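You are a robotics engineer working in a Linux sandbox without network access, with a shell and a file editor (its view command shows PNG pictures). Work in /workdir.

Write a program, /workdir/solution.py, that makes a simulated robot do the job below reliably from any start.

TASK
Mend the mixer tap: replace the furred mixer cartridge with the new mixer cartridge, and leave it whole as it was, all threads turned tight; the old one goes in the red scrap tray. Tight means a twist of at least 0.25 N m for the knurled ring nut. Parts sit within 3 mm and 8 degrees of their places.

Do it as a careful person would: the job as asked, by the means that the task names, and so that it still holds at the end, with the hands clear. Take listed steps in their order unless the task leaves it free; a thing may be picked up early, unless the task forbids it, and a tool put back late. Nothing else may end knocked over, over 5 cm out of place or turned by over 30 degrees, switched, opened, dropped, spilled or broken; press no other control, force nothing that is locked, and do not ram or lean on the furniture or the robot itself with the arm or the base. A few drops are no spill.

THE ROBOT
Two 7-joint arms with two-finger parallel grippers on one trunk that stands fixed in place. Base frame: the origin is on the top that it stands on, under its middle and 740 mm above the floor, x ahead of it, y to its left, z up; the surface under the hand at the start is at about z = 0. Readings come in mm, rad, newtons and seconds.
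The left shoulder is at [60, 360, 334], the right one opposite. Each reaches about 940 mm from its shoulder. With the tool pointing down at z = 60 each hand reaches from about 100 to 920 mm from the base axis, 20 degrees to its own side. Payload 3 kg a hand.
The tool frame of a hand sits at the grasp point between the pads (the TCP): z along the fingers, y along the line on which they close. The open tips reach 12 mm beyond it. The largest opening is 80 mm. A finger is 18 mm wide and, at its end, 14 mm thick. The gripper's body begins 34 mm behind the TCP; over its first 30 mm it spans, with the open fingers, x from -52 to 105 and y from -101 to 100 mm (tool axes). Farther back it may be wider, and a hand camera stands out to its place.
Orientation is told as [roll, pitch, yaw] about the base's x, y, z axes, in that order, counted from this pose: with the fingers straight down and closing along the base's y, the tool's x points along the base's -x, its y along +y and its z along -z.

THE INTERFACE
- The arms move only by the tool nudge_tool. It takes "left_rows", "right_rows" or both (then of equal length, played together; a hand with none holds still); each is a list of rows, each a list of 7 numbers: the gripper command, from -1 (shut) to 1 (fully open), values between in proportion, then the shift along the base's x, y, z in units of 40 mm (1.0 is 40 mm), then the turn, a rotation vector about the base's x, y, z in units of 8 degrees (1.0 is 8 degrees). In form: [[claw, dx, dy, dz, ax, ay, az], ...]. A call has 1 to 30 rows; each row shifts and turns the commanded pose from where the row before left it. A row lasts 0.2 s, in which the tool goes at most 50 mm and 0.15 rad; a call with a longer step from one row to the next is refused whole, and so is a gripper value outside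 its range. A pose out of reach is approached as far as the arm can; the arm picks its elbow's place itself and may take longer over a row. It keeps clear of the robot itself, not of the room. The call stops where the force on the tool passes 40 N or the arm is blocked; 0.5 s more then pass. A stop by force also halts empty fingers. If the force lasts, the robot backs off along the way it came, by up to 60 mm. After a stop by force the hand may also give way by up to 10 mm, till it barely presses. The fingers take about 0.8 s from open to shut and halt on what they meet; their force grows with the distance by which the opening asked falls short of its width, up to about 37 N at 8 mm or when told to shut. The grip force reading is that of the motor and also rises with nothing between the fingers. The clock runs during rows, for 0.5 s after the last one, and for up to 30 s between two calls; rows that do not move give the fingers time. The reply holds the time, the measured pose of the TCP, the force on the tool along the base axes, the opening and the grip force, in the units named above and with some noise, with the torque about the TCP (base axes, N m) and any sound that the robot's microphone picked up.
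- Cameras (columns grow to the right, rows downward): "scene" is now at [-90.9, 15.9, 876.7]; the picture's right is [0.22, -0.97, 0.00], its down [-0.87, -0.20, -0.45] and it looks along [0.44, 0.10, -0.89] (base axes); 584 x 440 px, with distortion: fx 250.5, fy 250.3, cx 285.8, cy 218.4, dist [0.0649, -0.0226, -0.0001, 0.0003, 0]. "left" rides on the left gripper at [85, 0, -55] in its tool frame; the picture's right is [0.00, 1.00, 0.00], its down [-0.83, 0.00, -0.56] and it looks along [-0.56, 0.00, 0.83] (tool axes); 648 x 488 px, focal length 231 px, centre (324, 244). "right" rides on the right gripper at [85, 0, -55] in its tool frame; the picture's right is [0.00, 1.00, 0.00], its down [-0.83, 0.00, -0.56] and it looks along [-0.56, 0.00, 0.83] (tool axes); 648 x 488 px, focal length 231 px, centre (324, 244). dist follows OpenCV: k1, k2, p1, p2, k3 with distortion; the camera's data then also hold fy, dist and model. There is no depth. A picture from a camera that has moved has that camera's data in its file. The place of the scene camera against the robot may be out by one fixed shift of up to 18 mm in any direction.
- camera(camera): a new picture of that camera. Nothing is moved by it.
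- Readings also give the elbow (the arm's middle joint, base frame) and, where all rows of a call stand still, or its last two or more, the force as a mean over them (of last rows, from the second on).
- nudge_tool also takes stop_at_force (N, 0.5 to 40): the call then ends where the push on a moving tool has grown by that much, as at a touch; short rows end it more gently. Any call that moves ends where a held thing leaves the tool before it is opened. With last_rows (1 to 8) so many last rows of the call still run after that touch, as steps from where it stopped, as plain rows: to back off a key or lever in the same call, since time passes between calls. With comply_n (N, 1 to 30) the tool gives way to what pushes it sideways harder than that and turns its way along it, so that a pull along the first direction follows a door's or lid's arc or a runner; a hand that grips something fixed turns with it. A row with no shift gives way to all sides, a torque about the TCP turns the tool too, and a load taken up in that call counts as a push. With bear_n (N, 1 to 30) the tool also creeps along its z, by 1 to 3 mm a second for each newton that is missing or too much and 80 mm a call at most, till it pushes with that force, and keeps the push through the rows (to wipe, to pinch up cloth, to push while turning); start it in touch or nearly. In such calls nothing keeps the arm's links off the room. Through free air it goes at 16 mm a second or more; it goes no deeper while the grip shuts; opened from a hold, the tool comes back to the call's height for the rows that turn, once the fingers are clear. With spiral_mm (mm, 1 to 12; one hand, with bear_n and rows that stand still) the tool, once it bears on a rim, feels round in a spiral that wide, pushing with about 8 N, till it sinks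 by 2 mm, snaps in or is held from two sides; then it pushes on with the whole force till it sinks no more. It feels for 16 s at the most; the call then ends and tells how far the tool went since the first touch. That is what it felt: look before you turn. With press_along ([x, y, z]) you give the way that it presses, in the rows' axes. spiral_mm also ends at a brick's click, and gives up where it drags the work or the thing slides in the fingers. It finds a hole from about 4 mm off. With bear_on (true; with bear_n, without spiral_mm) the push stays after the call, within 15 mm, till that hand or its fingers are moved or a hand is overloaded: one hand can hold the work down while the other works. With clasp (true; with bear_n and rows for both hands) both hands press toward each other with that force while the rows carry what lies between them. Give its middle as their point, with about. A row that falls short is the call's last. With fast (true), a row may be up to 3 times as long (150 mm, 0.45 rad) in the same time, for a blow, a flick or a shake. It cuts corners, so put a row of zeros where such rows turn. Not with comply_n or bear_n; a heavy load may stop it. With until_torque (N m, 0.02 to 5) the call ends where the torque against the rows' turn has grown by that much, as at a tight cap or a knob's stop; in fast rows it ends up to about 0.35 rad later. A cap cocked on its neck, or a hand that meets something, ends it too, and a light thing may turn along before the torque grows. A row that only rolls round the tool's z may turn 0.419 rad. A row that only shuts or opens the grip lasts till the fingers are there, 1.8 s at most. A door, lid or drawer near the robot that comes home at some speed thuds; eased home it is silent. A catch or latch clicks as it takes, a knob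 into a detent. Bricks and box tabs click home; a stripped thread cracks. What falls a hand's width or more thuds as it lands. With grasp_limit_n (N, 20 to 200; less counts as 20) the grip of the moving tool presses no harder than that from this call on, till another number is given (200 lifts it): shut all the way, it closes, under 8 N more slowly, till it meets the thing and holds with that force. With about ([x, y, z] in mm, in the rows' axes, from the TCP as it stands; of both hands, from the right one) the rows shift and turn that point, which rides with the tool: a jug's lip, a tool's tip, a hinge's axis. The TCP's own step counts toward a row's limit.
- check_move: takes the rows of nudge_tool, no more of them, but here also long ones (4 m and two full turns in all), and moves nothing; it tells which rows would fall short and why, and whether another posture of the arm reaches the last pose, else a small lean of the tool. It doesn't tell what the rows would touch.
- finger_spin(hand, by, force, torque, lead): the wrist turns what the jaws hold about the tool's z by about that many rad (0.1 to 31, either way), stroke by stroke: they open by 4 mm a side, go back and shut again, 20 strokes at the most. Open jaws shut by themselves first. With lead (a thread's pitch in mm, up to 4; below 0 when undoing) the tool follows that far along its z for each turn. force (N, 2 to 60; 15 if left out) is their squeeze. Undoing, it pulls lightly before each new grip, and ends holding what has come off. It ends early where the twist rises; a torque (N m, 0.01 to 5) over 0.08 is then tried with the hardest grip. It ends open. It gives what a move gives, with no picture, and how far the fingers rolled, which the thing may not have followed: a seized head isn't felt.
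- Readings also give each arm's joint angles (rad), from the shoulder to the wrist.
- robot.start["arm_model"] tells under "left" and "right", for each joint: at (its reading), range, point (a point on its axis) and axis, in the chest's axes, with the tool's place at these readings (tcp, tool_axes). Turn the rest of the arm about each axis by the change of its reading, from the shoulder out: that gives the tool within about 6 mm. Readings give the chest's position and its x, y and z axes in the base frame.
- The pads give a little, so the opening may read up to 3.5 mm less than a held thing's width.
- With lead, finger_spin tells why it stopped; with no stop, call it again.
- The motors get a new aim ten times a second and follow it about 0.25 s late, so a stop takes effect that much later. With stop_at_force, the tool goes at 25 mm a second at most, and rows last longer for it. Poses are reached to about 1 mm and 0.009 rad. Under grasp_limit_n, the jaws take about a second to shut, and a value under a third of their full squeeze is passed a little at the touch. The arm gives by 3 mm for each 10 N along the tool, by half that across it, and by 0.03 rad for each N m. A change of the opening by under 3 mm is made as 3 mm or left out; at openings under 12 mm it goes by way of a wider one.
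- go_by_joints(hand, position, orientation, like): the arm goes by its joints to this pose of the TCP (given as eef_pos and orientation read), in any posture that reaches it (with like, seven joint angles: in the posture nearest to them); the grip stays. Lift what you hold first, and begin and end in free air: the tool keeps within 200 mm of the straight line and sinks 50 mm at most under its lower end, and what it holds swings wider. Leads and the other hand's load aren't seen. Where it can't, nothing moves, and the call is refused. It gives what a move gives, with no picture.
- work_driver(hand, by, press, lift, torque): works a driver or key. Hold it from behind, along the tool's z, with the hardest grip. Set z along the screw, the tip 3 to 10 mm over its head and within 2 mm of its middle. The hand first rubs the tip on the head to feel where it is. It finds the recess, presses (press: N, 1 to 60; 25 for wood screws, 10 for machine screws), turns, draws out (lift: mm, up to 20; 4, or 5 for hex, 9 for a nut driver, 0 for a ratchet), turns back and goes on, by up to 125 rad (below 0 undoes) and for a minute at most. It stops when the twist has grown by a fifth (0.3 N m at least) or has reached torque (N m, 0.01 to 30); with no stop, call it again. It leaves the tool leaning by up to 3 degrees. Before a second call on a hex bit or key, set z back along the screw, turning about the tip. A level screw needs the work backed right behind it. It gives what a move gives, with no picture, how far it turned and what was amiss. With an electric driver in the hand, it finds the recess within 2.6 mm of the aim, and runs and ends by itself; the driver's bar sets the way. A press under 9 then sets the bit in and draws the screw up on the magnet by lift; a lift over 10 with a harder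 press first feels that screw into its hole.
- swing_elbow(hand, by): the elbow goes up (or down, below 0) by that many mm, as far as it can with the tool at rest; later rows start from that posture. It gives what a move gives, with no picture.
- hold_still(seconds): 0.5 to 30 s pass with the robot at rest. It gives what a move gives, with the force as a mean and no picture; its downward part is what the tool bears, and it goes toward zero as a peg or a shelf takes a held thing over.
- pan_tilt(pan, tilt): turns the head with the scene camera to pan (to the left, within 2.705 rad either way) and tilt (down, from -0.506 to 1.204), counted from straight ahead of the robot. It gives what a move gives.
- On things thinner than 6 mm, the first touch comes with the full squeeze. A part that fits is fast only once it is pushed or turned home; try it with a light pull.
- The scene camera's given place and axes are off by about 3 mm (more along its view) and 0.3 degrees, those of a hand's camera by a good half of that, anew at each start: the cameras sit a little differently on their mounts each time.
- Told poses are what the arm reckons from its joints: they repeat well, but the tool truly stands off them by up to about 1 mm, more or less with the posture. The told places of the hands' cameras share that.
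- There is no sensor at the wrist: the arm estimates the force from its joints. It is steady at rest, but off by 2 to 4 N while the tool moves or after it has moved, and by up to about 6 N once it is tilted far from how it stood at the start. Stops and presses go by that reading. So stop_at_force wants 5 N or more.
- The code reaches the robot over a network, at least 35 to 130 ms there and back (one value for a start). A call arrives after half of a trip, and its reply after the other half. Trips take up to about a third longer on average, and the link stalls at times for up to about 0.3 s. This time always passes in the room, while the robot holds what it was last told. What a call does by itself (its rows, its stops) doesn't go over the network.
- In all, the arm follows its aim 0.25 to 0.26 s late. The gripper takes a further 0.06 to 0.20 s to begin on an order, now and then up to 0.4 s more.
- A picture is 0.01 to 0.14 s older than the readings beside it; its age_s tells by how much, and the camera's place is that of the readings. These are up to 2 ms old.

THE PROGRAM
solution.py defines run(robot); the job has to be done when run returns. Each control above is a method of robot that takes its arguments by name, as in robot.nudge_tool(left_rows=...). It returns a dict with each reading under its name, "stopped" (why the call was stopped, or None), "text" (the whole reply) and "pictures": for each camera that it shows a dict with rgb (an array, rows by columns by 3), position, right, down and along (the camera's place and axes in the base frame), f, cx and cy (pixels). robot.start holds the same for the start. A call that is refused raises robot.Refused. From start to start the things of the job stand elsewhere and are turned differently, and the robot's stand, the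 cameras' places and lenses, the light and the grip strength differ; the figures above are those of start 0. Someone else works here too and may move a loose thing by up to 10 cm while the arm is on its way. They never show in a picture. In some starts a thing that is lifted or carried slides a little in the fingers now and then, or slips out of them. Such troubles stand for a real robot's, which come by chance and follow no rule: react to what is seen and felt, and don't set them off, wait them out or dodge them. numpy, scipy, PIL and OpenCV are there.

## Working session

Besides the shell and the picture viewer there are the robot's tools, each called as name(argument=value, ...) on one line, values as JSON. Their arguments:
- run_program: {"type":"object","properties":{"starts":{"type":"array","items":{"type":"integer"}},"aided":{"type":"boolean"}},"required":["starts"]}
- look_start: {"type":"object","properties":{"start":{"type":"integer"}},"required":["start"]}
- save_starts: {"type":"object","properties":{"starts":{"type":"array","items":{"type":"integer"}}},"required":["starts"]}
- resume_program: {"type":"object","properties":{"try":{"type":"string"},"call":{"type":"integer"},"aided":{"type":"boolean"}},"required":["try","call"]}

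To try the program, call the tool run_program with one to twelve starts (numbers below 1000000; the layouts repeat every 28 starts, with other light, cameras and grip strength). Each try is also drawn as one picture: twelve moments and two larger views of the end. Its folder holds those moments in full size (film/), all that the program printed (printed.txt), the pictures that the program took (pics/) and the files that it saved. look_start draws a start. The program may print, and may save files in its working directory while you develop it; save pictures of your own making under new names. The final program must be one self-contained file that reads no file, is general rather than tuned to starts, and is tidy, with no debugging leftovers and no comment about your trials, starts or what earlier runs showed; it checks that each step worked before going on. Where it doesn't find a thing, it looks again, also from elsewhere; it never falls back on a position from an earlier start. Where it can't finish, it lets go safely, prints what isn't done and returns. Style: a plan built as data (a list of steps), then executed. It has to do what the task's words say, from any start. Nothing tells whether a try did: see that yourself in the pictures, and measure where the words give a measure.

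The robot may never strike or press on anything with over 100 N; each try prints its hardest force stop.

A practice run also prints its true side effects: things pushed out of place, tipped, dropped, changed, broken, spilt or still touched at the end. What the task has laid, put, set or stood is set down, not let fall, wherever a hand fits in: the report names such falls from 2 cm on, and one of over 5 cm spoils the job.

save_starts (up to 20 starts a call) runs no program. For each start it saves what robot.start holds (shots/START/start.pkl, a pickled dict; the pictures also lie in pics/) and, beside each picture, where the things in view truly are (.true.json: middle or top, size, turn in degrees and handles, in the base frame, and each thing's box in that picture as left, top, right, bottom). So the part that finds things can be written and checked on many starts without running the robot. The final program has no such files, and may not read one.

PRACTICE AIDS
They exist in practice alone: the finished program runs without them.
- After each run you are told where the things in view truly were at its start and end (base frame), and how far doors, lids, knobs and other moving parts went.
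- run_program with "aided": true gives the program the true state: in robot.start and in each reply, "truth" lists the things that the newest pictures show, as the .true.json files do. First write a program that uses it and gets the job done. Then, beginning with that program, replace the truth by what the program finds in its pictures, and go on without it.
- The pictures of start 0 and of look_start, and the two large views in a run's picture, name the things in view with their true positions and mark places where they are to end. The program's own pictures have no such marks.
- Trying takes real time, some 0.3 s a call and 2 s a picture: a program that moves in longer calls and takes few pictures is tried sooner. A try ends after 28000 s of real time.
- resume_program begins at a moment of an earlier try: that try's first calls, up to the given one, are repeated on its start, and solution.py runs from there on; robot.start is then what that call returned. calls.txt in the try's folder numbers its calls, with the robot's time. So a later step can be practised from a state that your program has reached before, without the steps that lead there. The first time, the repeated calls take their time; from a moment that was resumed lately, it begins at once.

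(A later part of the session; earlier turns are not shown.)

View /workdir/m0.png

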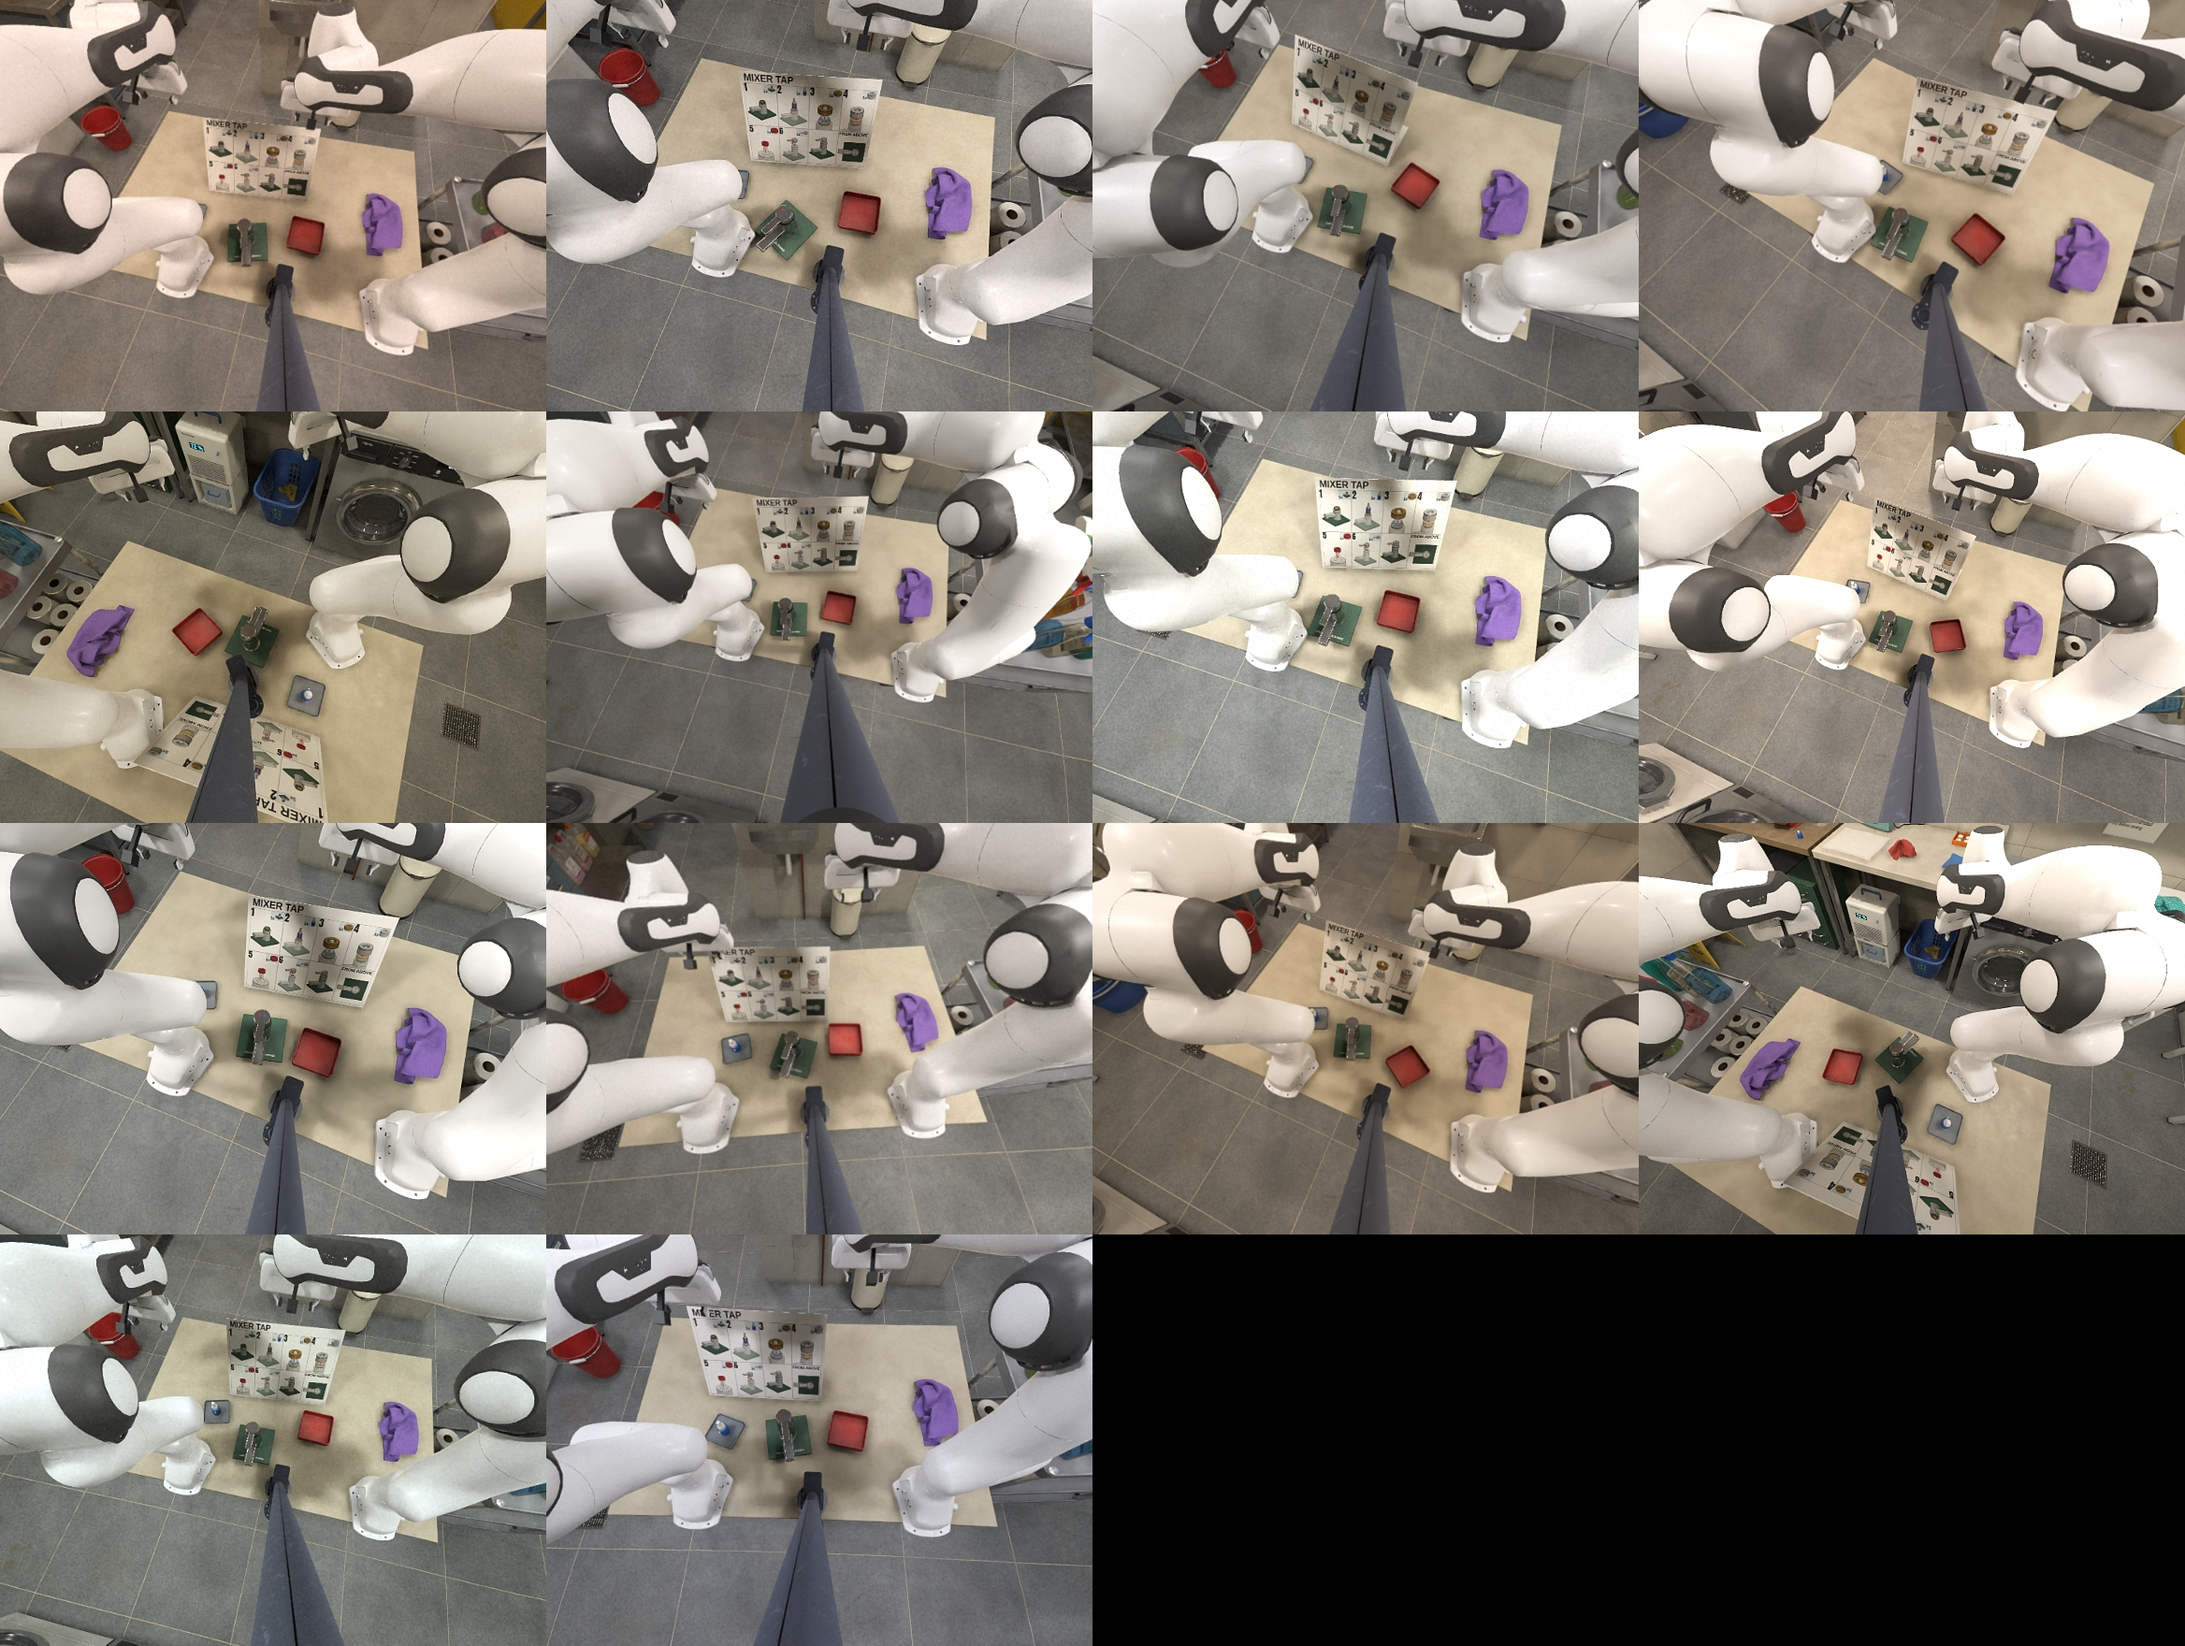

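View /workdir/m1.png

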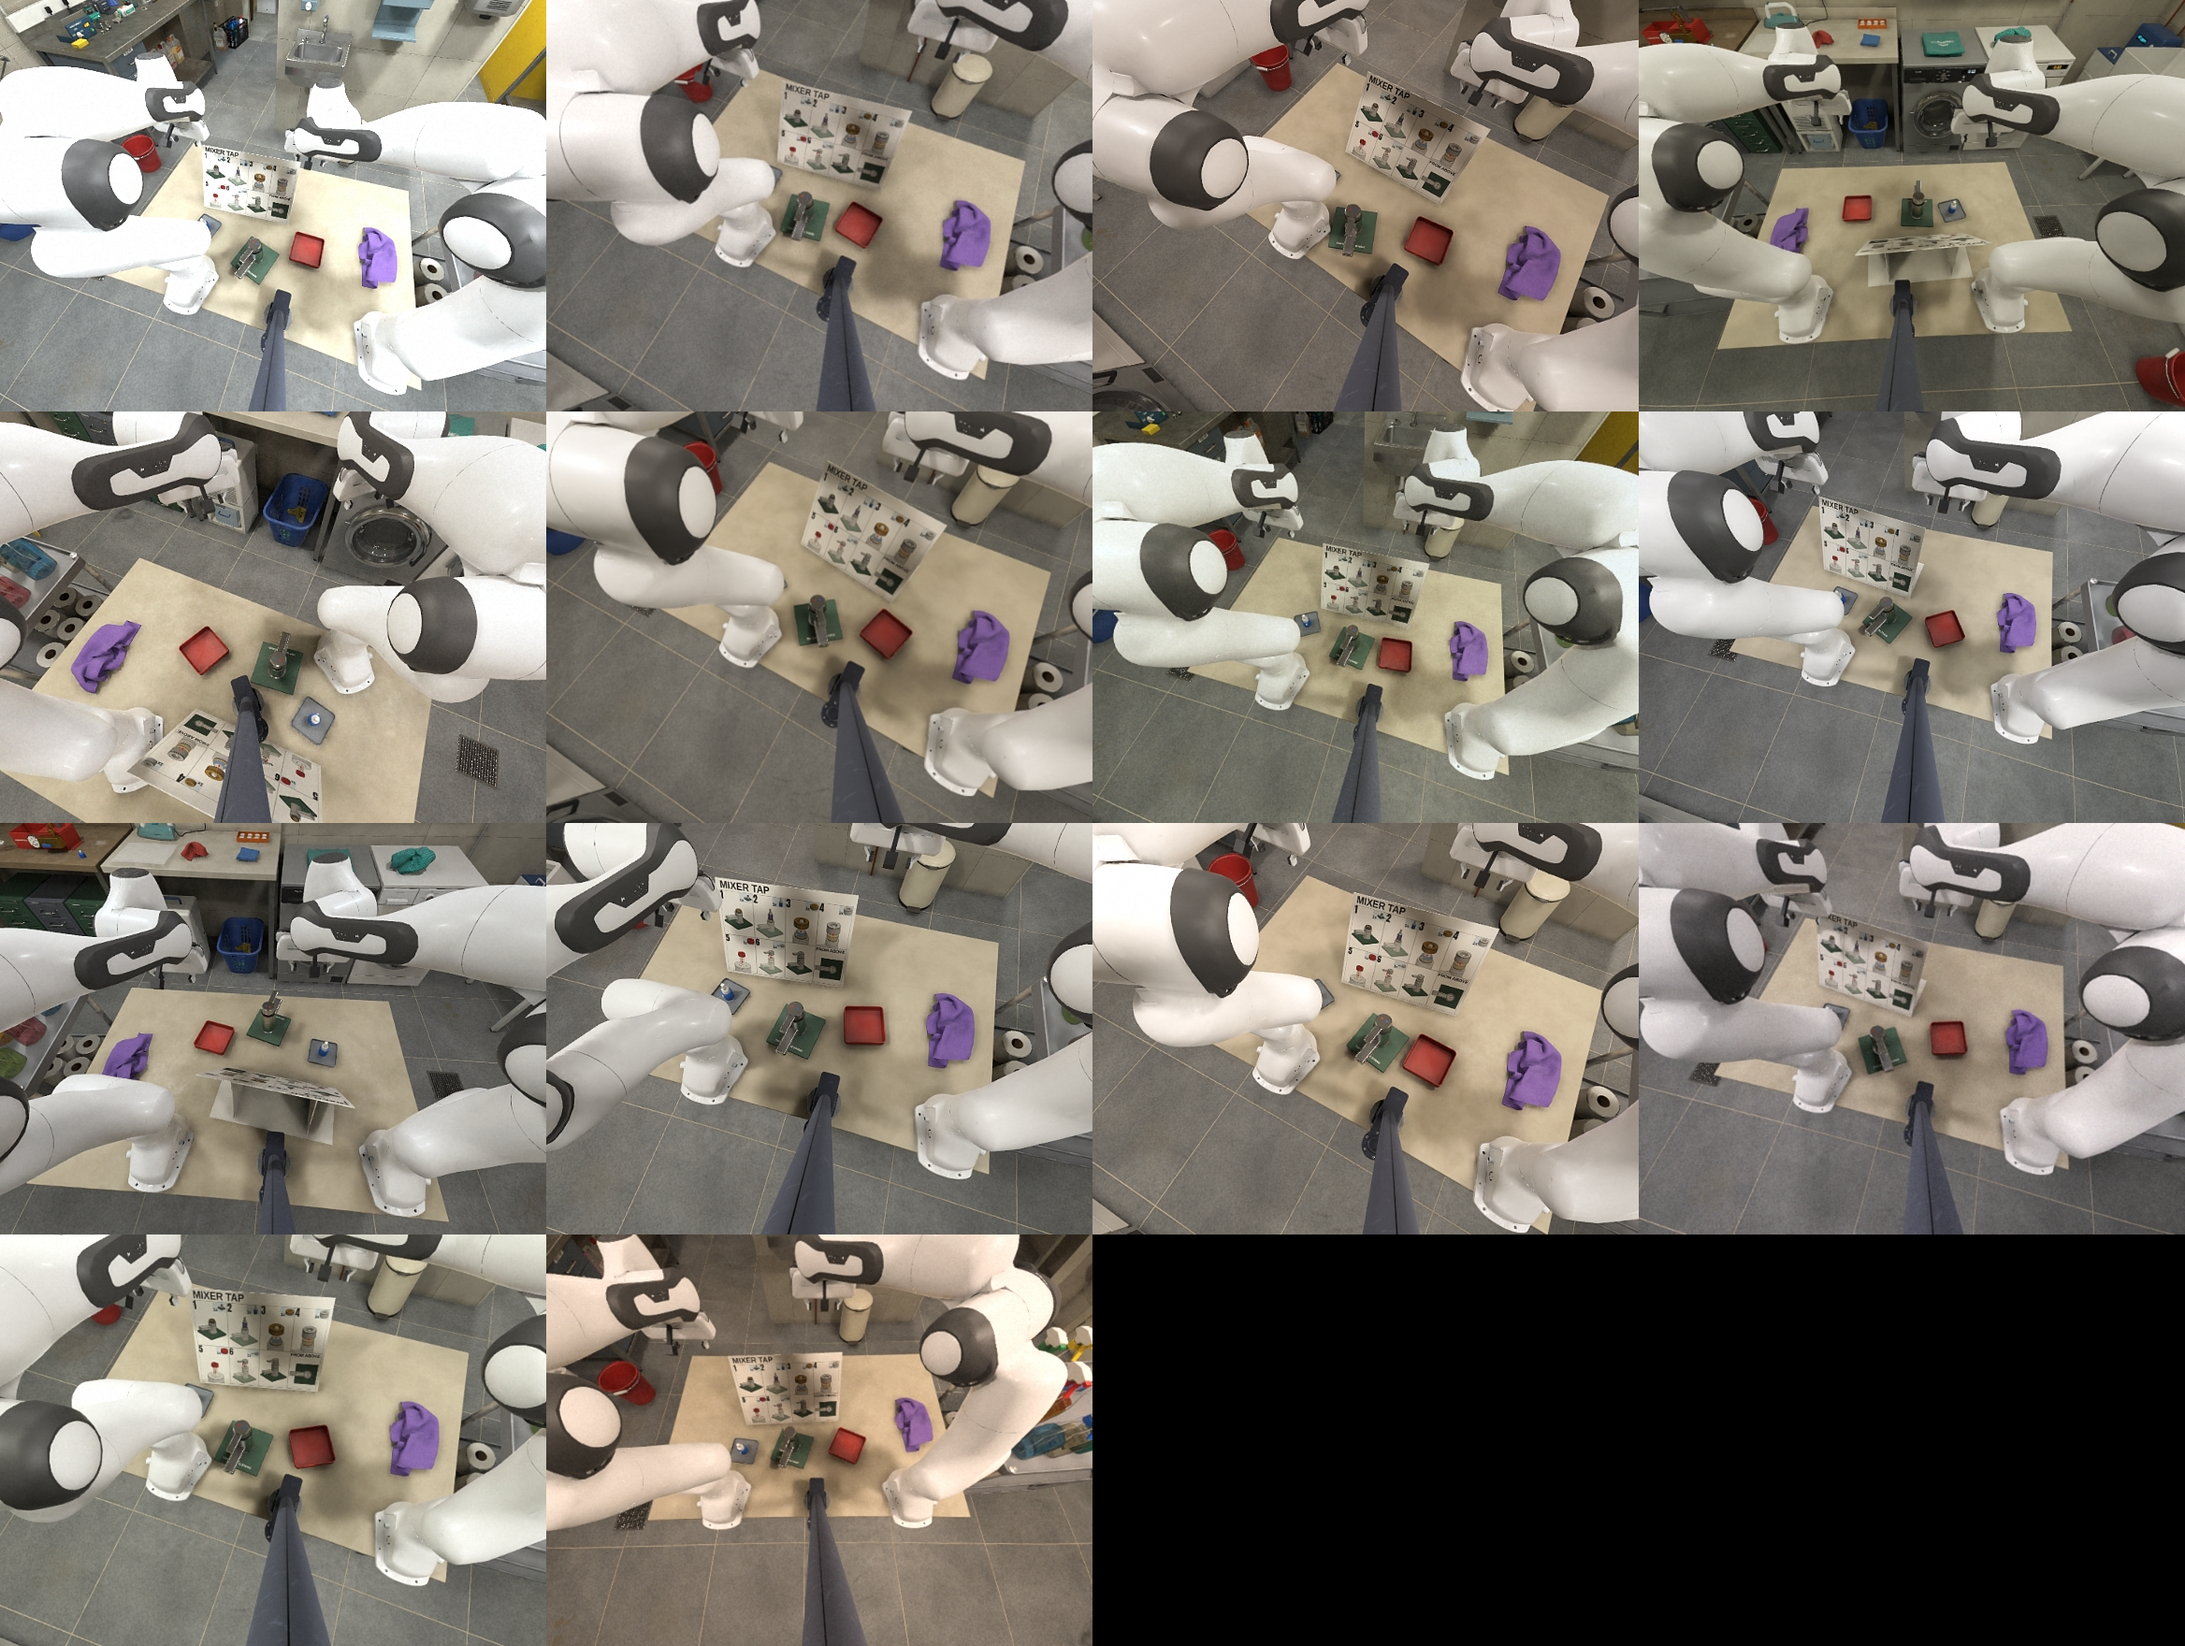

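```bash
cd /workdir; python3 -c "
from PIL import Image
import pickle
W=Image.new('RGB',(648*3,488*2))
for i,(s,c) in enumerate([(0,'right'),(9,'left'),(13,'left'),(17,'right'),(22,'right'),(22,'left')]):
    d=pickle.load(open(f'shots/{s}/start.pkl','rb'))
    W.paste(Image.fromarray(d['pictures'][c]['rgb']).rotate(180),((i%3)*648,(i//3)*488))
W.save('m0.png')
"
```

```text
(no output)
```

View /workdir/m0.png

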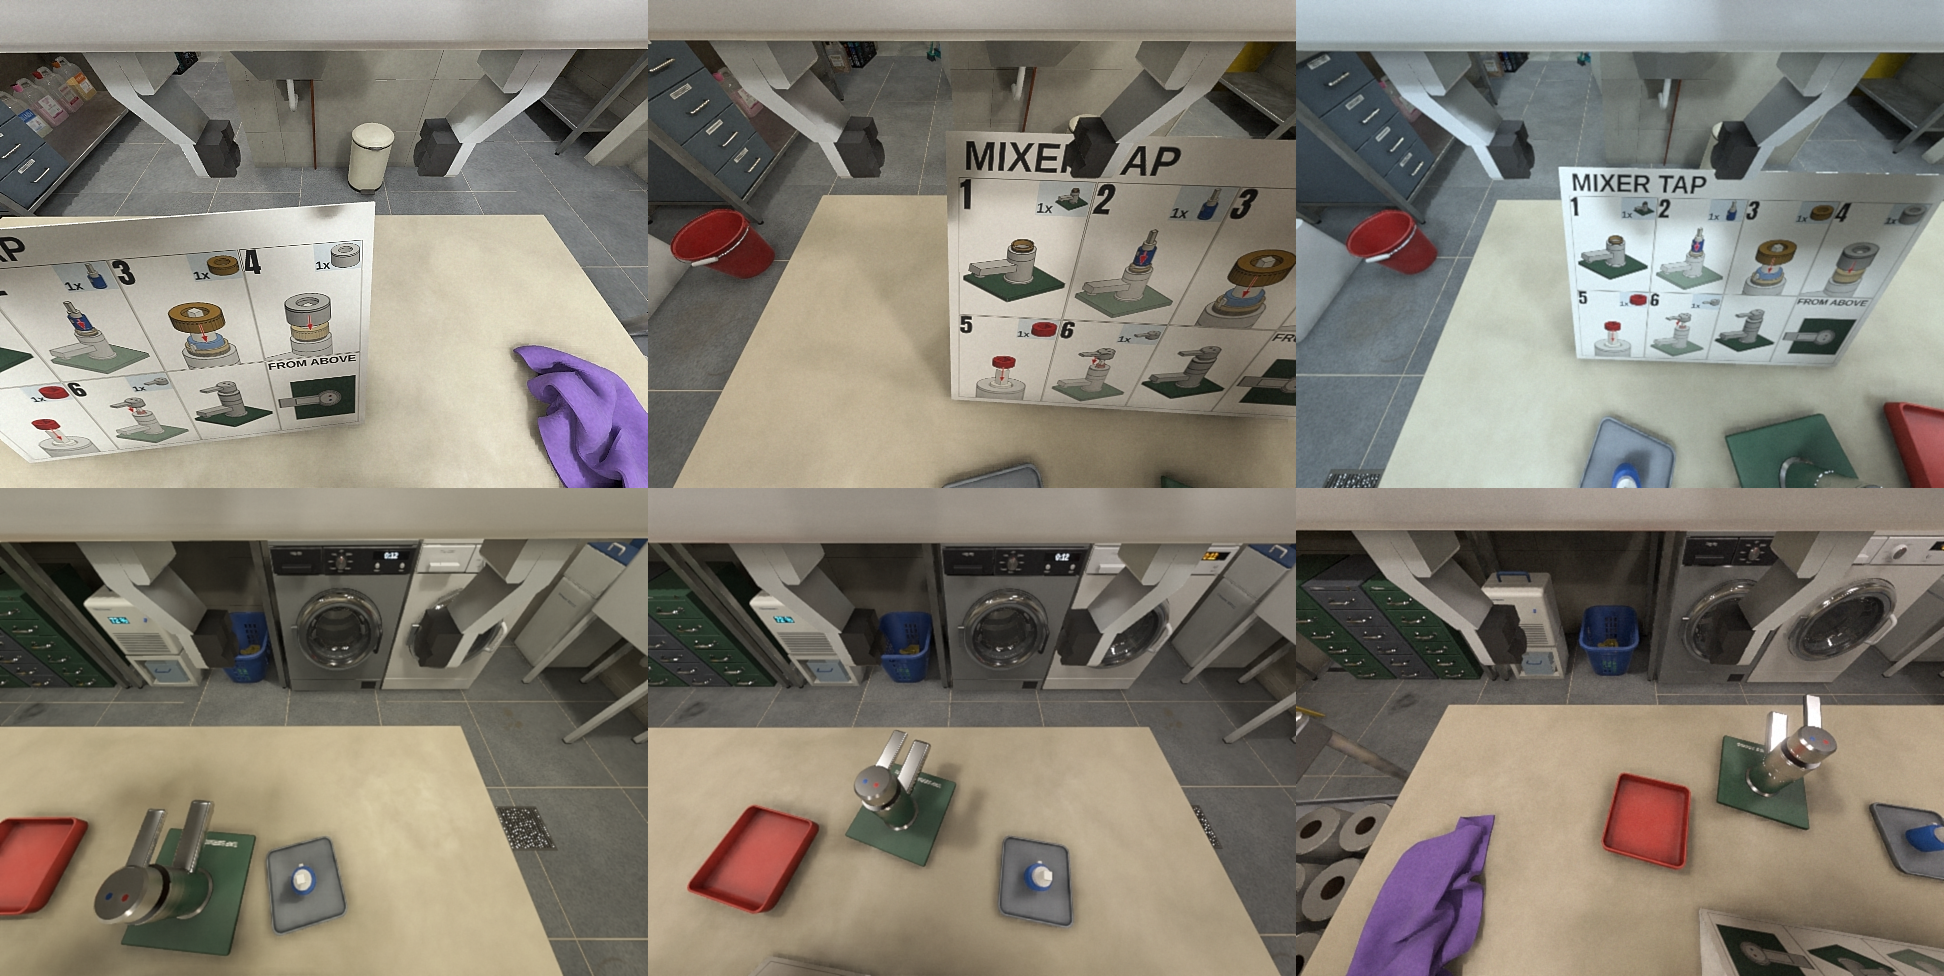

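```bash
mkdir -p /workdir/dev; cd /workdir; cat > dev/base.py <<'E'
import numpy as np, cv2, pickle
from scipy.spatial.transform import Rotation as Rot
R0=np.diag([-1.,1.,-1.])
def ori2R(o): return Rot.from_euler('xyz',o).as_matrix()@R0
def R2ori(R): return Rot.from_matrix(R@R0).as_euler('xyz')
def Rz(a): return Rot.from_euler('z',a).as_matrix()
def down(yaw,pitch=0.): return Rz(yaw)@Rot.from_euler('y',pitch).as_matrix()@R0
class B:
    def __init__(s,robot):
        s.r=robot; s.last=robot.start; s.g={'left':1.,'right':1.}; s.n=0
    def pose(s,h): return np.array(s.last[h+'_eef_pos'],float),ori2R(s.last[h+'_orientation'])
    def call(s,name,**k):
        r=getattr(s.r,name)(**k)
        if 'left_eef_pos' in r: s.last=r
        return r
    def rep(s,h,tag=''):
        r=s.last
        print(tag,'t',r['t'],'p',r[h+'_eef_pos'],'o',r[h+'_orientation'],'F',r[h+'_contact_force'],'M',r[h+'_moment'],'w',r[h+'_grip_width'],'gf',r[h+'_finger_force'],'stop',r['stopped'],flush=True)
        ex=[l for l in r['text'].split('\n') if not l.startswith(('t:','left_','right_','chest','head','pictures'))]
        if ex: print('     ',ex)
    def move(s,h,p=None,R=None,step=40.,rstep=0.13,g=None,**k):
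        p0,Rc=s.pose(h)
        if g is not None: s.g[h]=g
        d=np.zeros(3) if p is None else np.array(p,float)-p0
        w=np.zeros(3) if R is None else Rot.from_matrix(R@Rc.T).as_rotvec()
        n=int(max(1,np.ceil(np.linalg.norm(d)/step),np.ceil(np.linalg.norm(w)/rstep)))
        rows=[[s.g[h],*(d/n/40),*(w/n/np.radians(8))]]*n
        for i in range(0,n,30):
            r=s.call('nudge_tool',**{h+'_rows':[[float(x) for x in q] for q in rows[i:i+30]]},**k)
            if r['stopped']: break
        return r
    def rel(s,h,d,**k): return s.move(h,s.pose(h)[0]+np.array(d,float),**k)
    def grip(s,h,w,n=1,**k):
        s.g[h]=float(np.clip(w/40-1,-1,1))
        return s.call('nudge_tool',**{h+'_rows':[[s.g[h],0,0,0,0,0,0]]*n},**k)
    def pic(s,c,tag=''):
        r=s.r.camera(camera=c); p=r['pictures'][c]
        print('pic',s.n,c,tag); s.n+=1
        return r
def truth(r):
    return {t['name']:t for t in r.get('truth',[]) if 'centre' in t}
E
cat > dev/e1.py <<'E'
def run(robot):
    b=B(robot); T=truth(robot.start); print(T)
    h='left'
    lf=np.array(T['leaflet']['centre'])
    for dy in (110,-90):
        b.move(h,[370,lf[1]+dy,330],down(0,0)); b.rep(h)
        r=b.move(h,[370,lf[1]+dy,230],down(0,-0.5)); b.rep(h); print(r['pictures'].keys())
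        b.pic(h)
        b.move(h,[370,lf[1]+dy,330],down(0,0)); b.rep(h)
    c=np.array(T['chrome shroud']['centre'])
    b.move(h,[c[0]+40,c[1],260],down(0,0)); b.rep(h); b.pic(h)
    b.move(h,[c[0],c[1],200],down(0,0)); b.rep(h); b.pic(h)
    b.move(h,[c[0],c[1],260],down(1.57,0)); b.rep(h); b.pic(h)
    b.move(h,[c[0],c[1],200],down(1.57,0)); b.rep(h); b.pic(h)
    b.move(h,[c[0],c[1],260],down(0,0)); b.rep(h)
    c=np.array(T['new mixer cartridge']['centre'])
    b.move(h,[c[0],c[1],260],down(0,0)); b.rep(h)
    b.move(h,[c[0],c[1],110],down(0,0)); b.rep(h); r=b.pic(h); print(r['text'])
    b.move(h,[c[0],c[1],110],down(-1.5,0)); b.rep(h); b.pic(h)
E
cat dev/base.py dev/e1.py > solution.py
```

```text
(no output)
```

run_program(starts=[9], aided=true)

```text
start 9: the program ran to its end; ended at 27 s after 22 calls; force stops 0; side effects: none; picture: runs/004_start9/film.png
truly, at the start (base frame, mm): mixer tap middle [202.0, 72.0, 53.0], turned -109.0 degrees; new mixer cartridge middle [259.0, 291.0, 44.0], turned -79.0 degrees; tap lever middle [201.0, 73.0, 150.0], turned -109.0 degrees; chrome shroud middle [228.0, 64.0, 109.0], turned -109.0 degrees; red scrap tray top [268.0, -136.0, 4.0], turned -94.0 degrees; leaflet middle [467.0, 129.0, 133.0], turned -93.0 degrees; grey spares tray middle [261.0, 291.0, 6.0], turned -79.0 degrees
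truly, at the end (base frame, mm): mixer tap middle [202.0, 72.0, 53.0], turned -109.0 degrees; new mixer cartridge middle [259.0, 291.0, 44.0], turned -79.0 degrees; tap lever middle [201.0, 73.0, 150.0], turned -109.0 degrees; chrome shroud middle [228.0, 64.0, 109.0], turned -109.0 degrees; red scrap tray top [268.0, -136.0, 4.0], turned -94.0 degrees; grey spares tray middle [261.0, 291.0, 6.0], turned -79.0 degrees; leaflet middle [467.0, 129.0, 133.0], turned -93.0 degrees
, -0.7, -1.0] M [-0.03, -0.11, -0.09] w 80.1 gf 0.0 stop None
      ["left joints allow a turn about the tool's z of: [4.189, 0.0]"]
 t 9.2 p [370.4, 39.1, 229.9] o [-0.004, -0.498, 0.005] F [0.7, -0.4, -0.2] M [-0.07, -0.02, -0.03] w 80.1 gf 0.1 stop None
      ["left joints allow a turn about the tool's z of: [5.061, 0.0]"]
dict_keys([])
pic 1 left 
 t 10.6 p [370.1, 39.1, 330.6] o [0.007, 0.0, -0.009] F [-0.7, 0.8, -1.4] M [-0.16, -0.09, -0.26] w 80.1 gf 0.1 stop None
      ["left joints allow a turn about the tool's z of: [4.363, -1.047]"]
 t 12.2 p [268.2, 64.0, 258.5] o [-0.002, -0.003, 0.003] F [-0.9, 1.5, -0.9] M [-0.18, -0.03, -0.21] w 80.1 gf 0.0 stop None
      ["left joints allow a turn about the tool's z of: [5.411, -1.92]"]
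pic 2 left 
 t 13.2 p [227.9, 64.4, 200.5] o [0.0, -0.002, 0.003] F [-1.0, -1.2, 0.4] M [-0.05, -0.11, -0.01] w 80.1 gf 0.1 stop None
      ["left joints allow a turn about the tool's z of: [5.411, -1.92]"]
pic 3 left 
 t 16.5 p [227.3, 63.6, 260.1] o [-0.004, 0.005, 1.571] F [1.0, 1.4, -1.6] M [-0.38, 0.15, -0.24] w 80.1 gf 0.1 stop None
      ["left joints allow a turn about the tool's z of: [6.283, -0.349]"]
pic 4 left 
 t 17.5 p [229.0, 64.1, 199.7] o [0.005, 0.0, 1.569] F [-0.7, 0.6, 1.1] M [-0.12, -0.04, -0.02] w 80.1 gf 0.0 stop None
      ["left joints allow a turn about the tool's z of: [6.283, -0.349]"]
pic 5 left 
 t 20.8 p [227.2, 64.7, 260.3] o [-0.004, -0.002, -0.006] F [-1.8, 1.6, -1.1] M [-0.3, -0.19, -0.12] w 80.1 gf 0.1 stop None
      ["left joints allow a turn about the tool's z of: [5.585, -1.92]"]
 t 25.7 p [258.7, 291.1, 259.6] o [0.004, 0.009, 0.003] F [-0.1, -1.7, -1.9] M [0.12, -0.07, -0.22] w 80.1 gf 0.1 stop None
      ["left joints allow a turn about the tool's z of: [0.0, -0.175]"]
 t 26.4 p [259.8, 290.8, 258.5] o [0.004, 0.007, 0.003] F [-0.7, -1.4, -1.7] M [0.07, -0.01, -0.18] w 80.1 gf 0.0 stop None
      ['left hand out of reach, approached as far as the arm can: row 1 (row 1: joint 2, 4 at its end (1 is at the shoulder); short by 37.0 mm and 0.0 rad)', "left joints allow a turn about the tool's z of: [0.0, -0.175]"]
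pic 6 left 
taken
 t 27.3 p [261.5, 290.2, 253.9] o [0.003, 0.009, -0.056] F [-0.5, -0.7, -0.7] M [0.05, -0.06, -0.09] w 80.1 gf 0.1 stop None
      ['left hand out of reach, approached as far as the arm can: row 1 (row 1: joint 2, 4 at its end (1 is at the shoulder); short by 8.0 mm and 0.07 rad)', "left joints allow a turn about the tool's z of: [0.0, -0.349]"]
pic 7 left
```

```bash
cd /workdir; ls runs/004_start9 runs/004_start9/pics; cat runs/004_start9/calls.txt | head -30; cat > dev/mont.py <<'E'
import sys
from PIL import Image
def mont(files,out,cols=3,rot=True,crop=None,scale=1):
    ims=[Image.open(f).convert('RGB') for f in files]
    if crop: ims=[i.crop(crop) for i in ims]
    if rot: ims=[i.rotate(180) for i in ims]
    if scale!=1: ims=[i.resize((int(i.width*scale),int(i.height*scale)),Image.LANCZOS) for i in ims]
    w,h=ims[0].size; rows=(len(ims)+cols-1)//cols
    W=Image.new('RGB',(w*cols,h*rows))
    for k,i in enumerate(ims): W.paste(i,((k%cols)*w,(k//cols)*h))
    W.save(out)
if __name__=='__main__':
    import argparse
    a=argparse.ArgumentParser(); a.add_argument('f',nargs='+'); a.add_argument('-c',type=int,default=3); a.add_argument('-s',type=float,default=1); a.add_argument('-k',default=None); a.add_argument('-n',action='store_true'); a.add_argument('-o',default='/workdir/m0.png')
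    a=a.parse_args()
    mont(a.f,a.o,a.c,not a.n,eval(a.k) if a.k else None,a.s)
E
python3 dev/mont.py $(ls runs/004_start9/pics/*left.png | tail -8 | head -6)
```

```text
runs/004_start9:
calls.txt
film
film.png
pics
printed.txt
solution.py

runs/004_start9/pics:
000_left.json
000_left.png
000_right.json
000_right.png
000_scene.json
000_scene.png
003_left.json
003_left.png
008_left.json
008_left.png
012_left.json
012_left.png
014_left.json
014_left.png
017_left.json
017_left.png
019_left.json
019_left.png
024_left.json
024_left.png
026_left.json
026_left.png
1 1.5 s nudge_tool
2 4.1 s nudge_tool
3 4.2 s camera
4 5.6 s nudge_tool
5 7.5 s nudge_tool
6 9.2 s nudge_tool
7 9.2 s camera
8 10.6 s nudge_tool
9 12.2 s nudge_tool
10 12.3 s camera
11 13.2 s nudge_tool
12 13.3 s camera
13 16.5 s nudge_tool
14 16.6 s camera
15 17.5 s nudge_tool
16 17.6 s camera
17 20.8 s nudge_tool
18 25.7 s nudge_tool
19 26.4 s nudge_tool
20 26.5 s camera
21 27.3 s nudge_tool
22 27.3 s camera
```

View /workdir/m0.png

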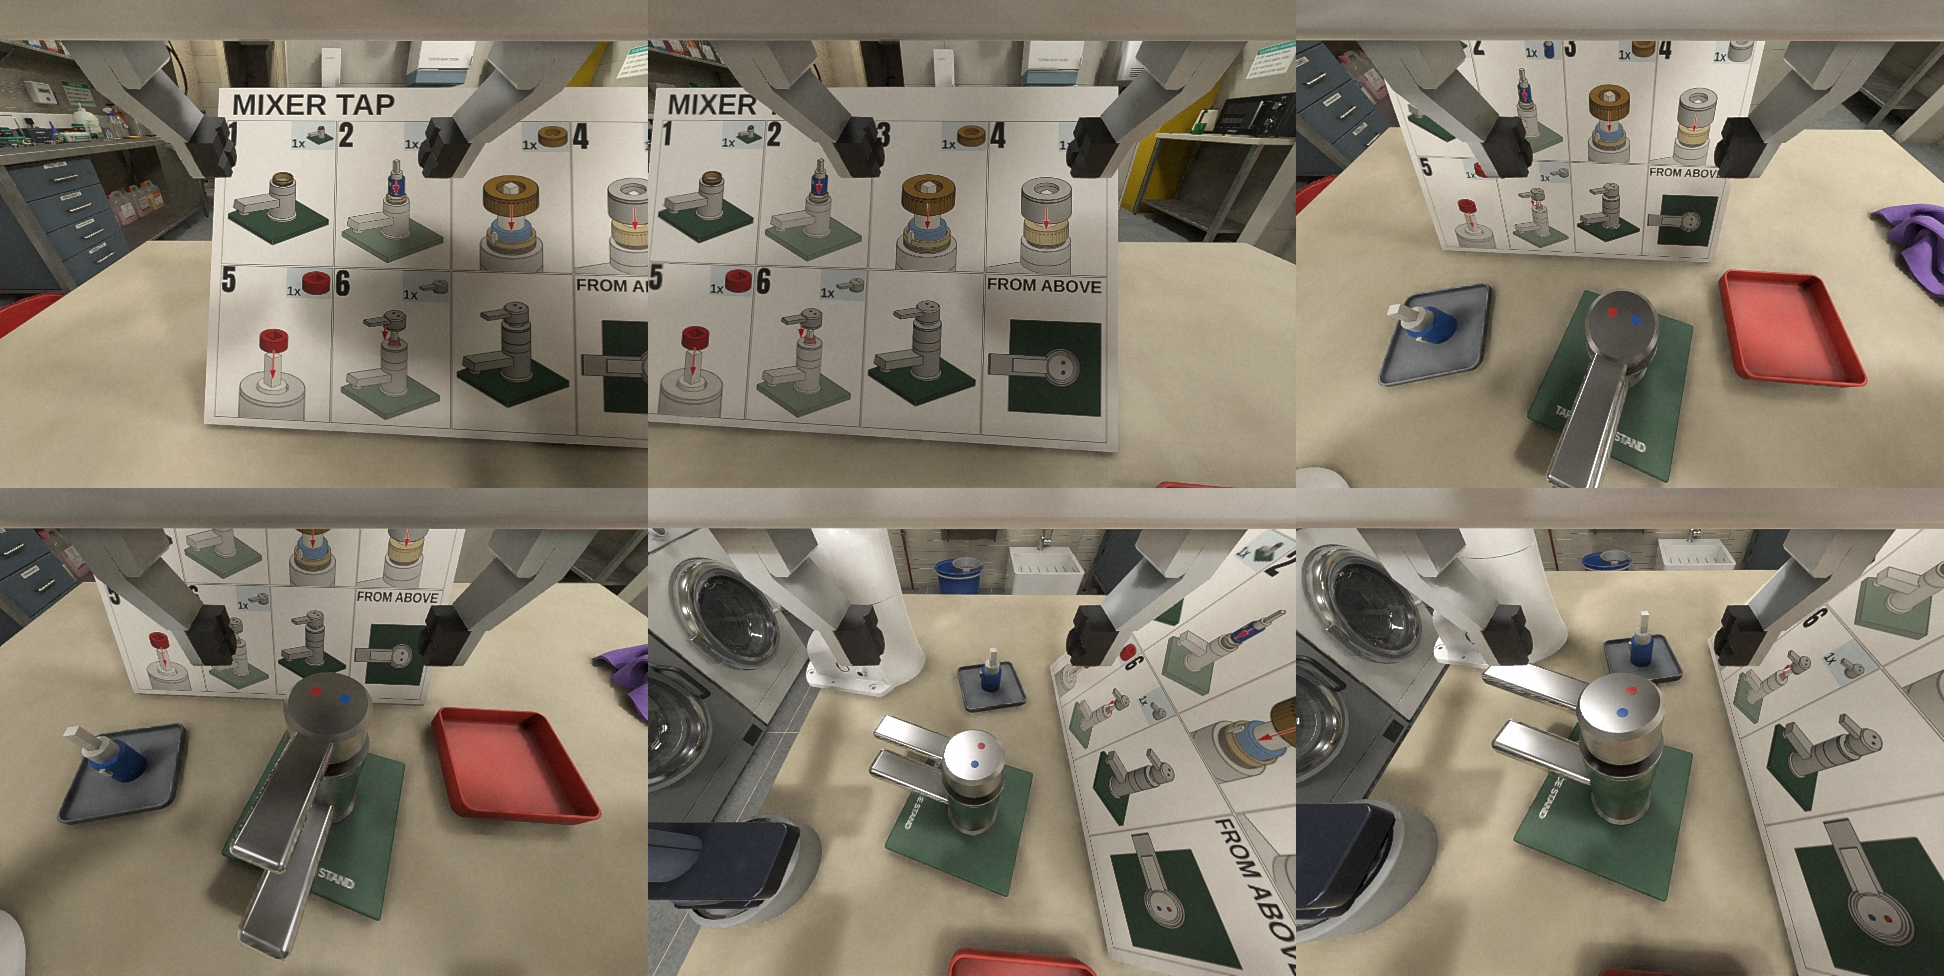

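```bash
cd /workdir; python3 dev/mont.py runs/004_start9/pics/008_left.png -c 1 -s 3.5 -k "(170,60,648,380)"
```

```text
(no output)
```

View /workdir/m0.png

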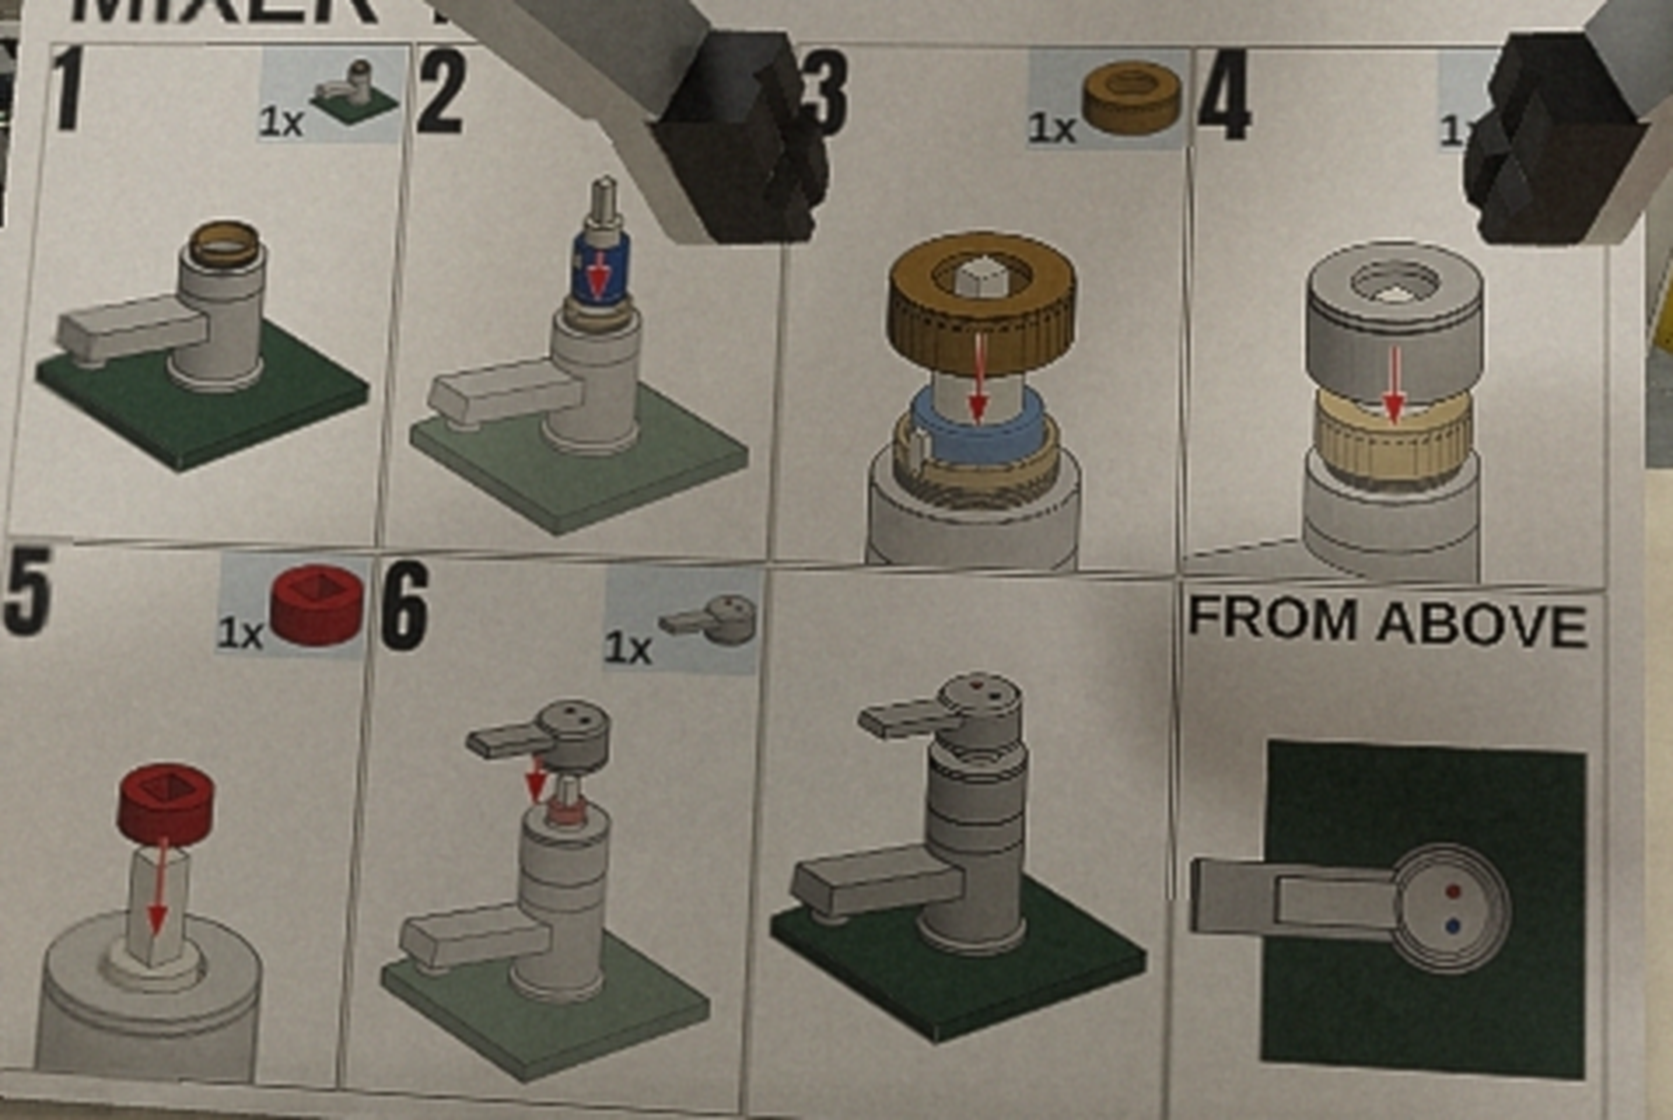

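```bash
cd /workdir; cat > dev/e2.py <<'E'
def run(robot):
    b=B(robot); T=truth(robot.start)
    h='right'
    c=np.array(T['chrome shroud']['centre']); yaw=np.radians(T['mixer tap']['yaw']+90)
    R=down(yaw)
    b.move(h,[c[0],c[1],350],R); b.rep(h); print(b.last['right_joint angles'])
    b.move(h,[c[0],c[1],200],R); b.rep(h); b.pic(h)
    b.move(h,[c[0],c[1],152],R,step=15); b.rep(h); b.pic(h)
    b.grip(h,0); b.rep(h,'grip'); b.pic(h)
    b.call('hold_still',seconds=0.5); b.rep(h,'still')
    for i in range(8):
        b.call('nudge_tool',right_rows=[[-1,0,0,2/40,0,0,0]]); b.rep(h,'pull')
    b.rel(h,[0,0,40],step=10); b.rep(h,'up'); r=b.pic(h); print(r['truth'])
    P=np.array([230,-270.])
    b.move(h,[*P,208],R); b.rep(h)
    b.move(h,[*P,45],R); b.rep(h); b.pic(h)
    b.move(h,[*P,10],R,step=4,stop_at_force=6); b.rep(h,'touch')
    b.grip(h,80); b.rep(h); r=b.pic(h); print(r['truth'])
    b.move(h,[*P,100],R); b.pic(h)
    b.move(h,[*P,220],R); b.move(h,[c[0],c[1],220],R); 
    b.move(h,[c[0],c[1],175],R); b.rep(h); r=b.pic(h); print(r['truth'])
    b.move(h,[c[0],c[1],140],R); b.rep(h); r=b.pic(h)
E
cat dev/base.py dev/e2.py > solution.py
```

```text
(no output)
```

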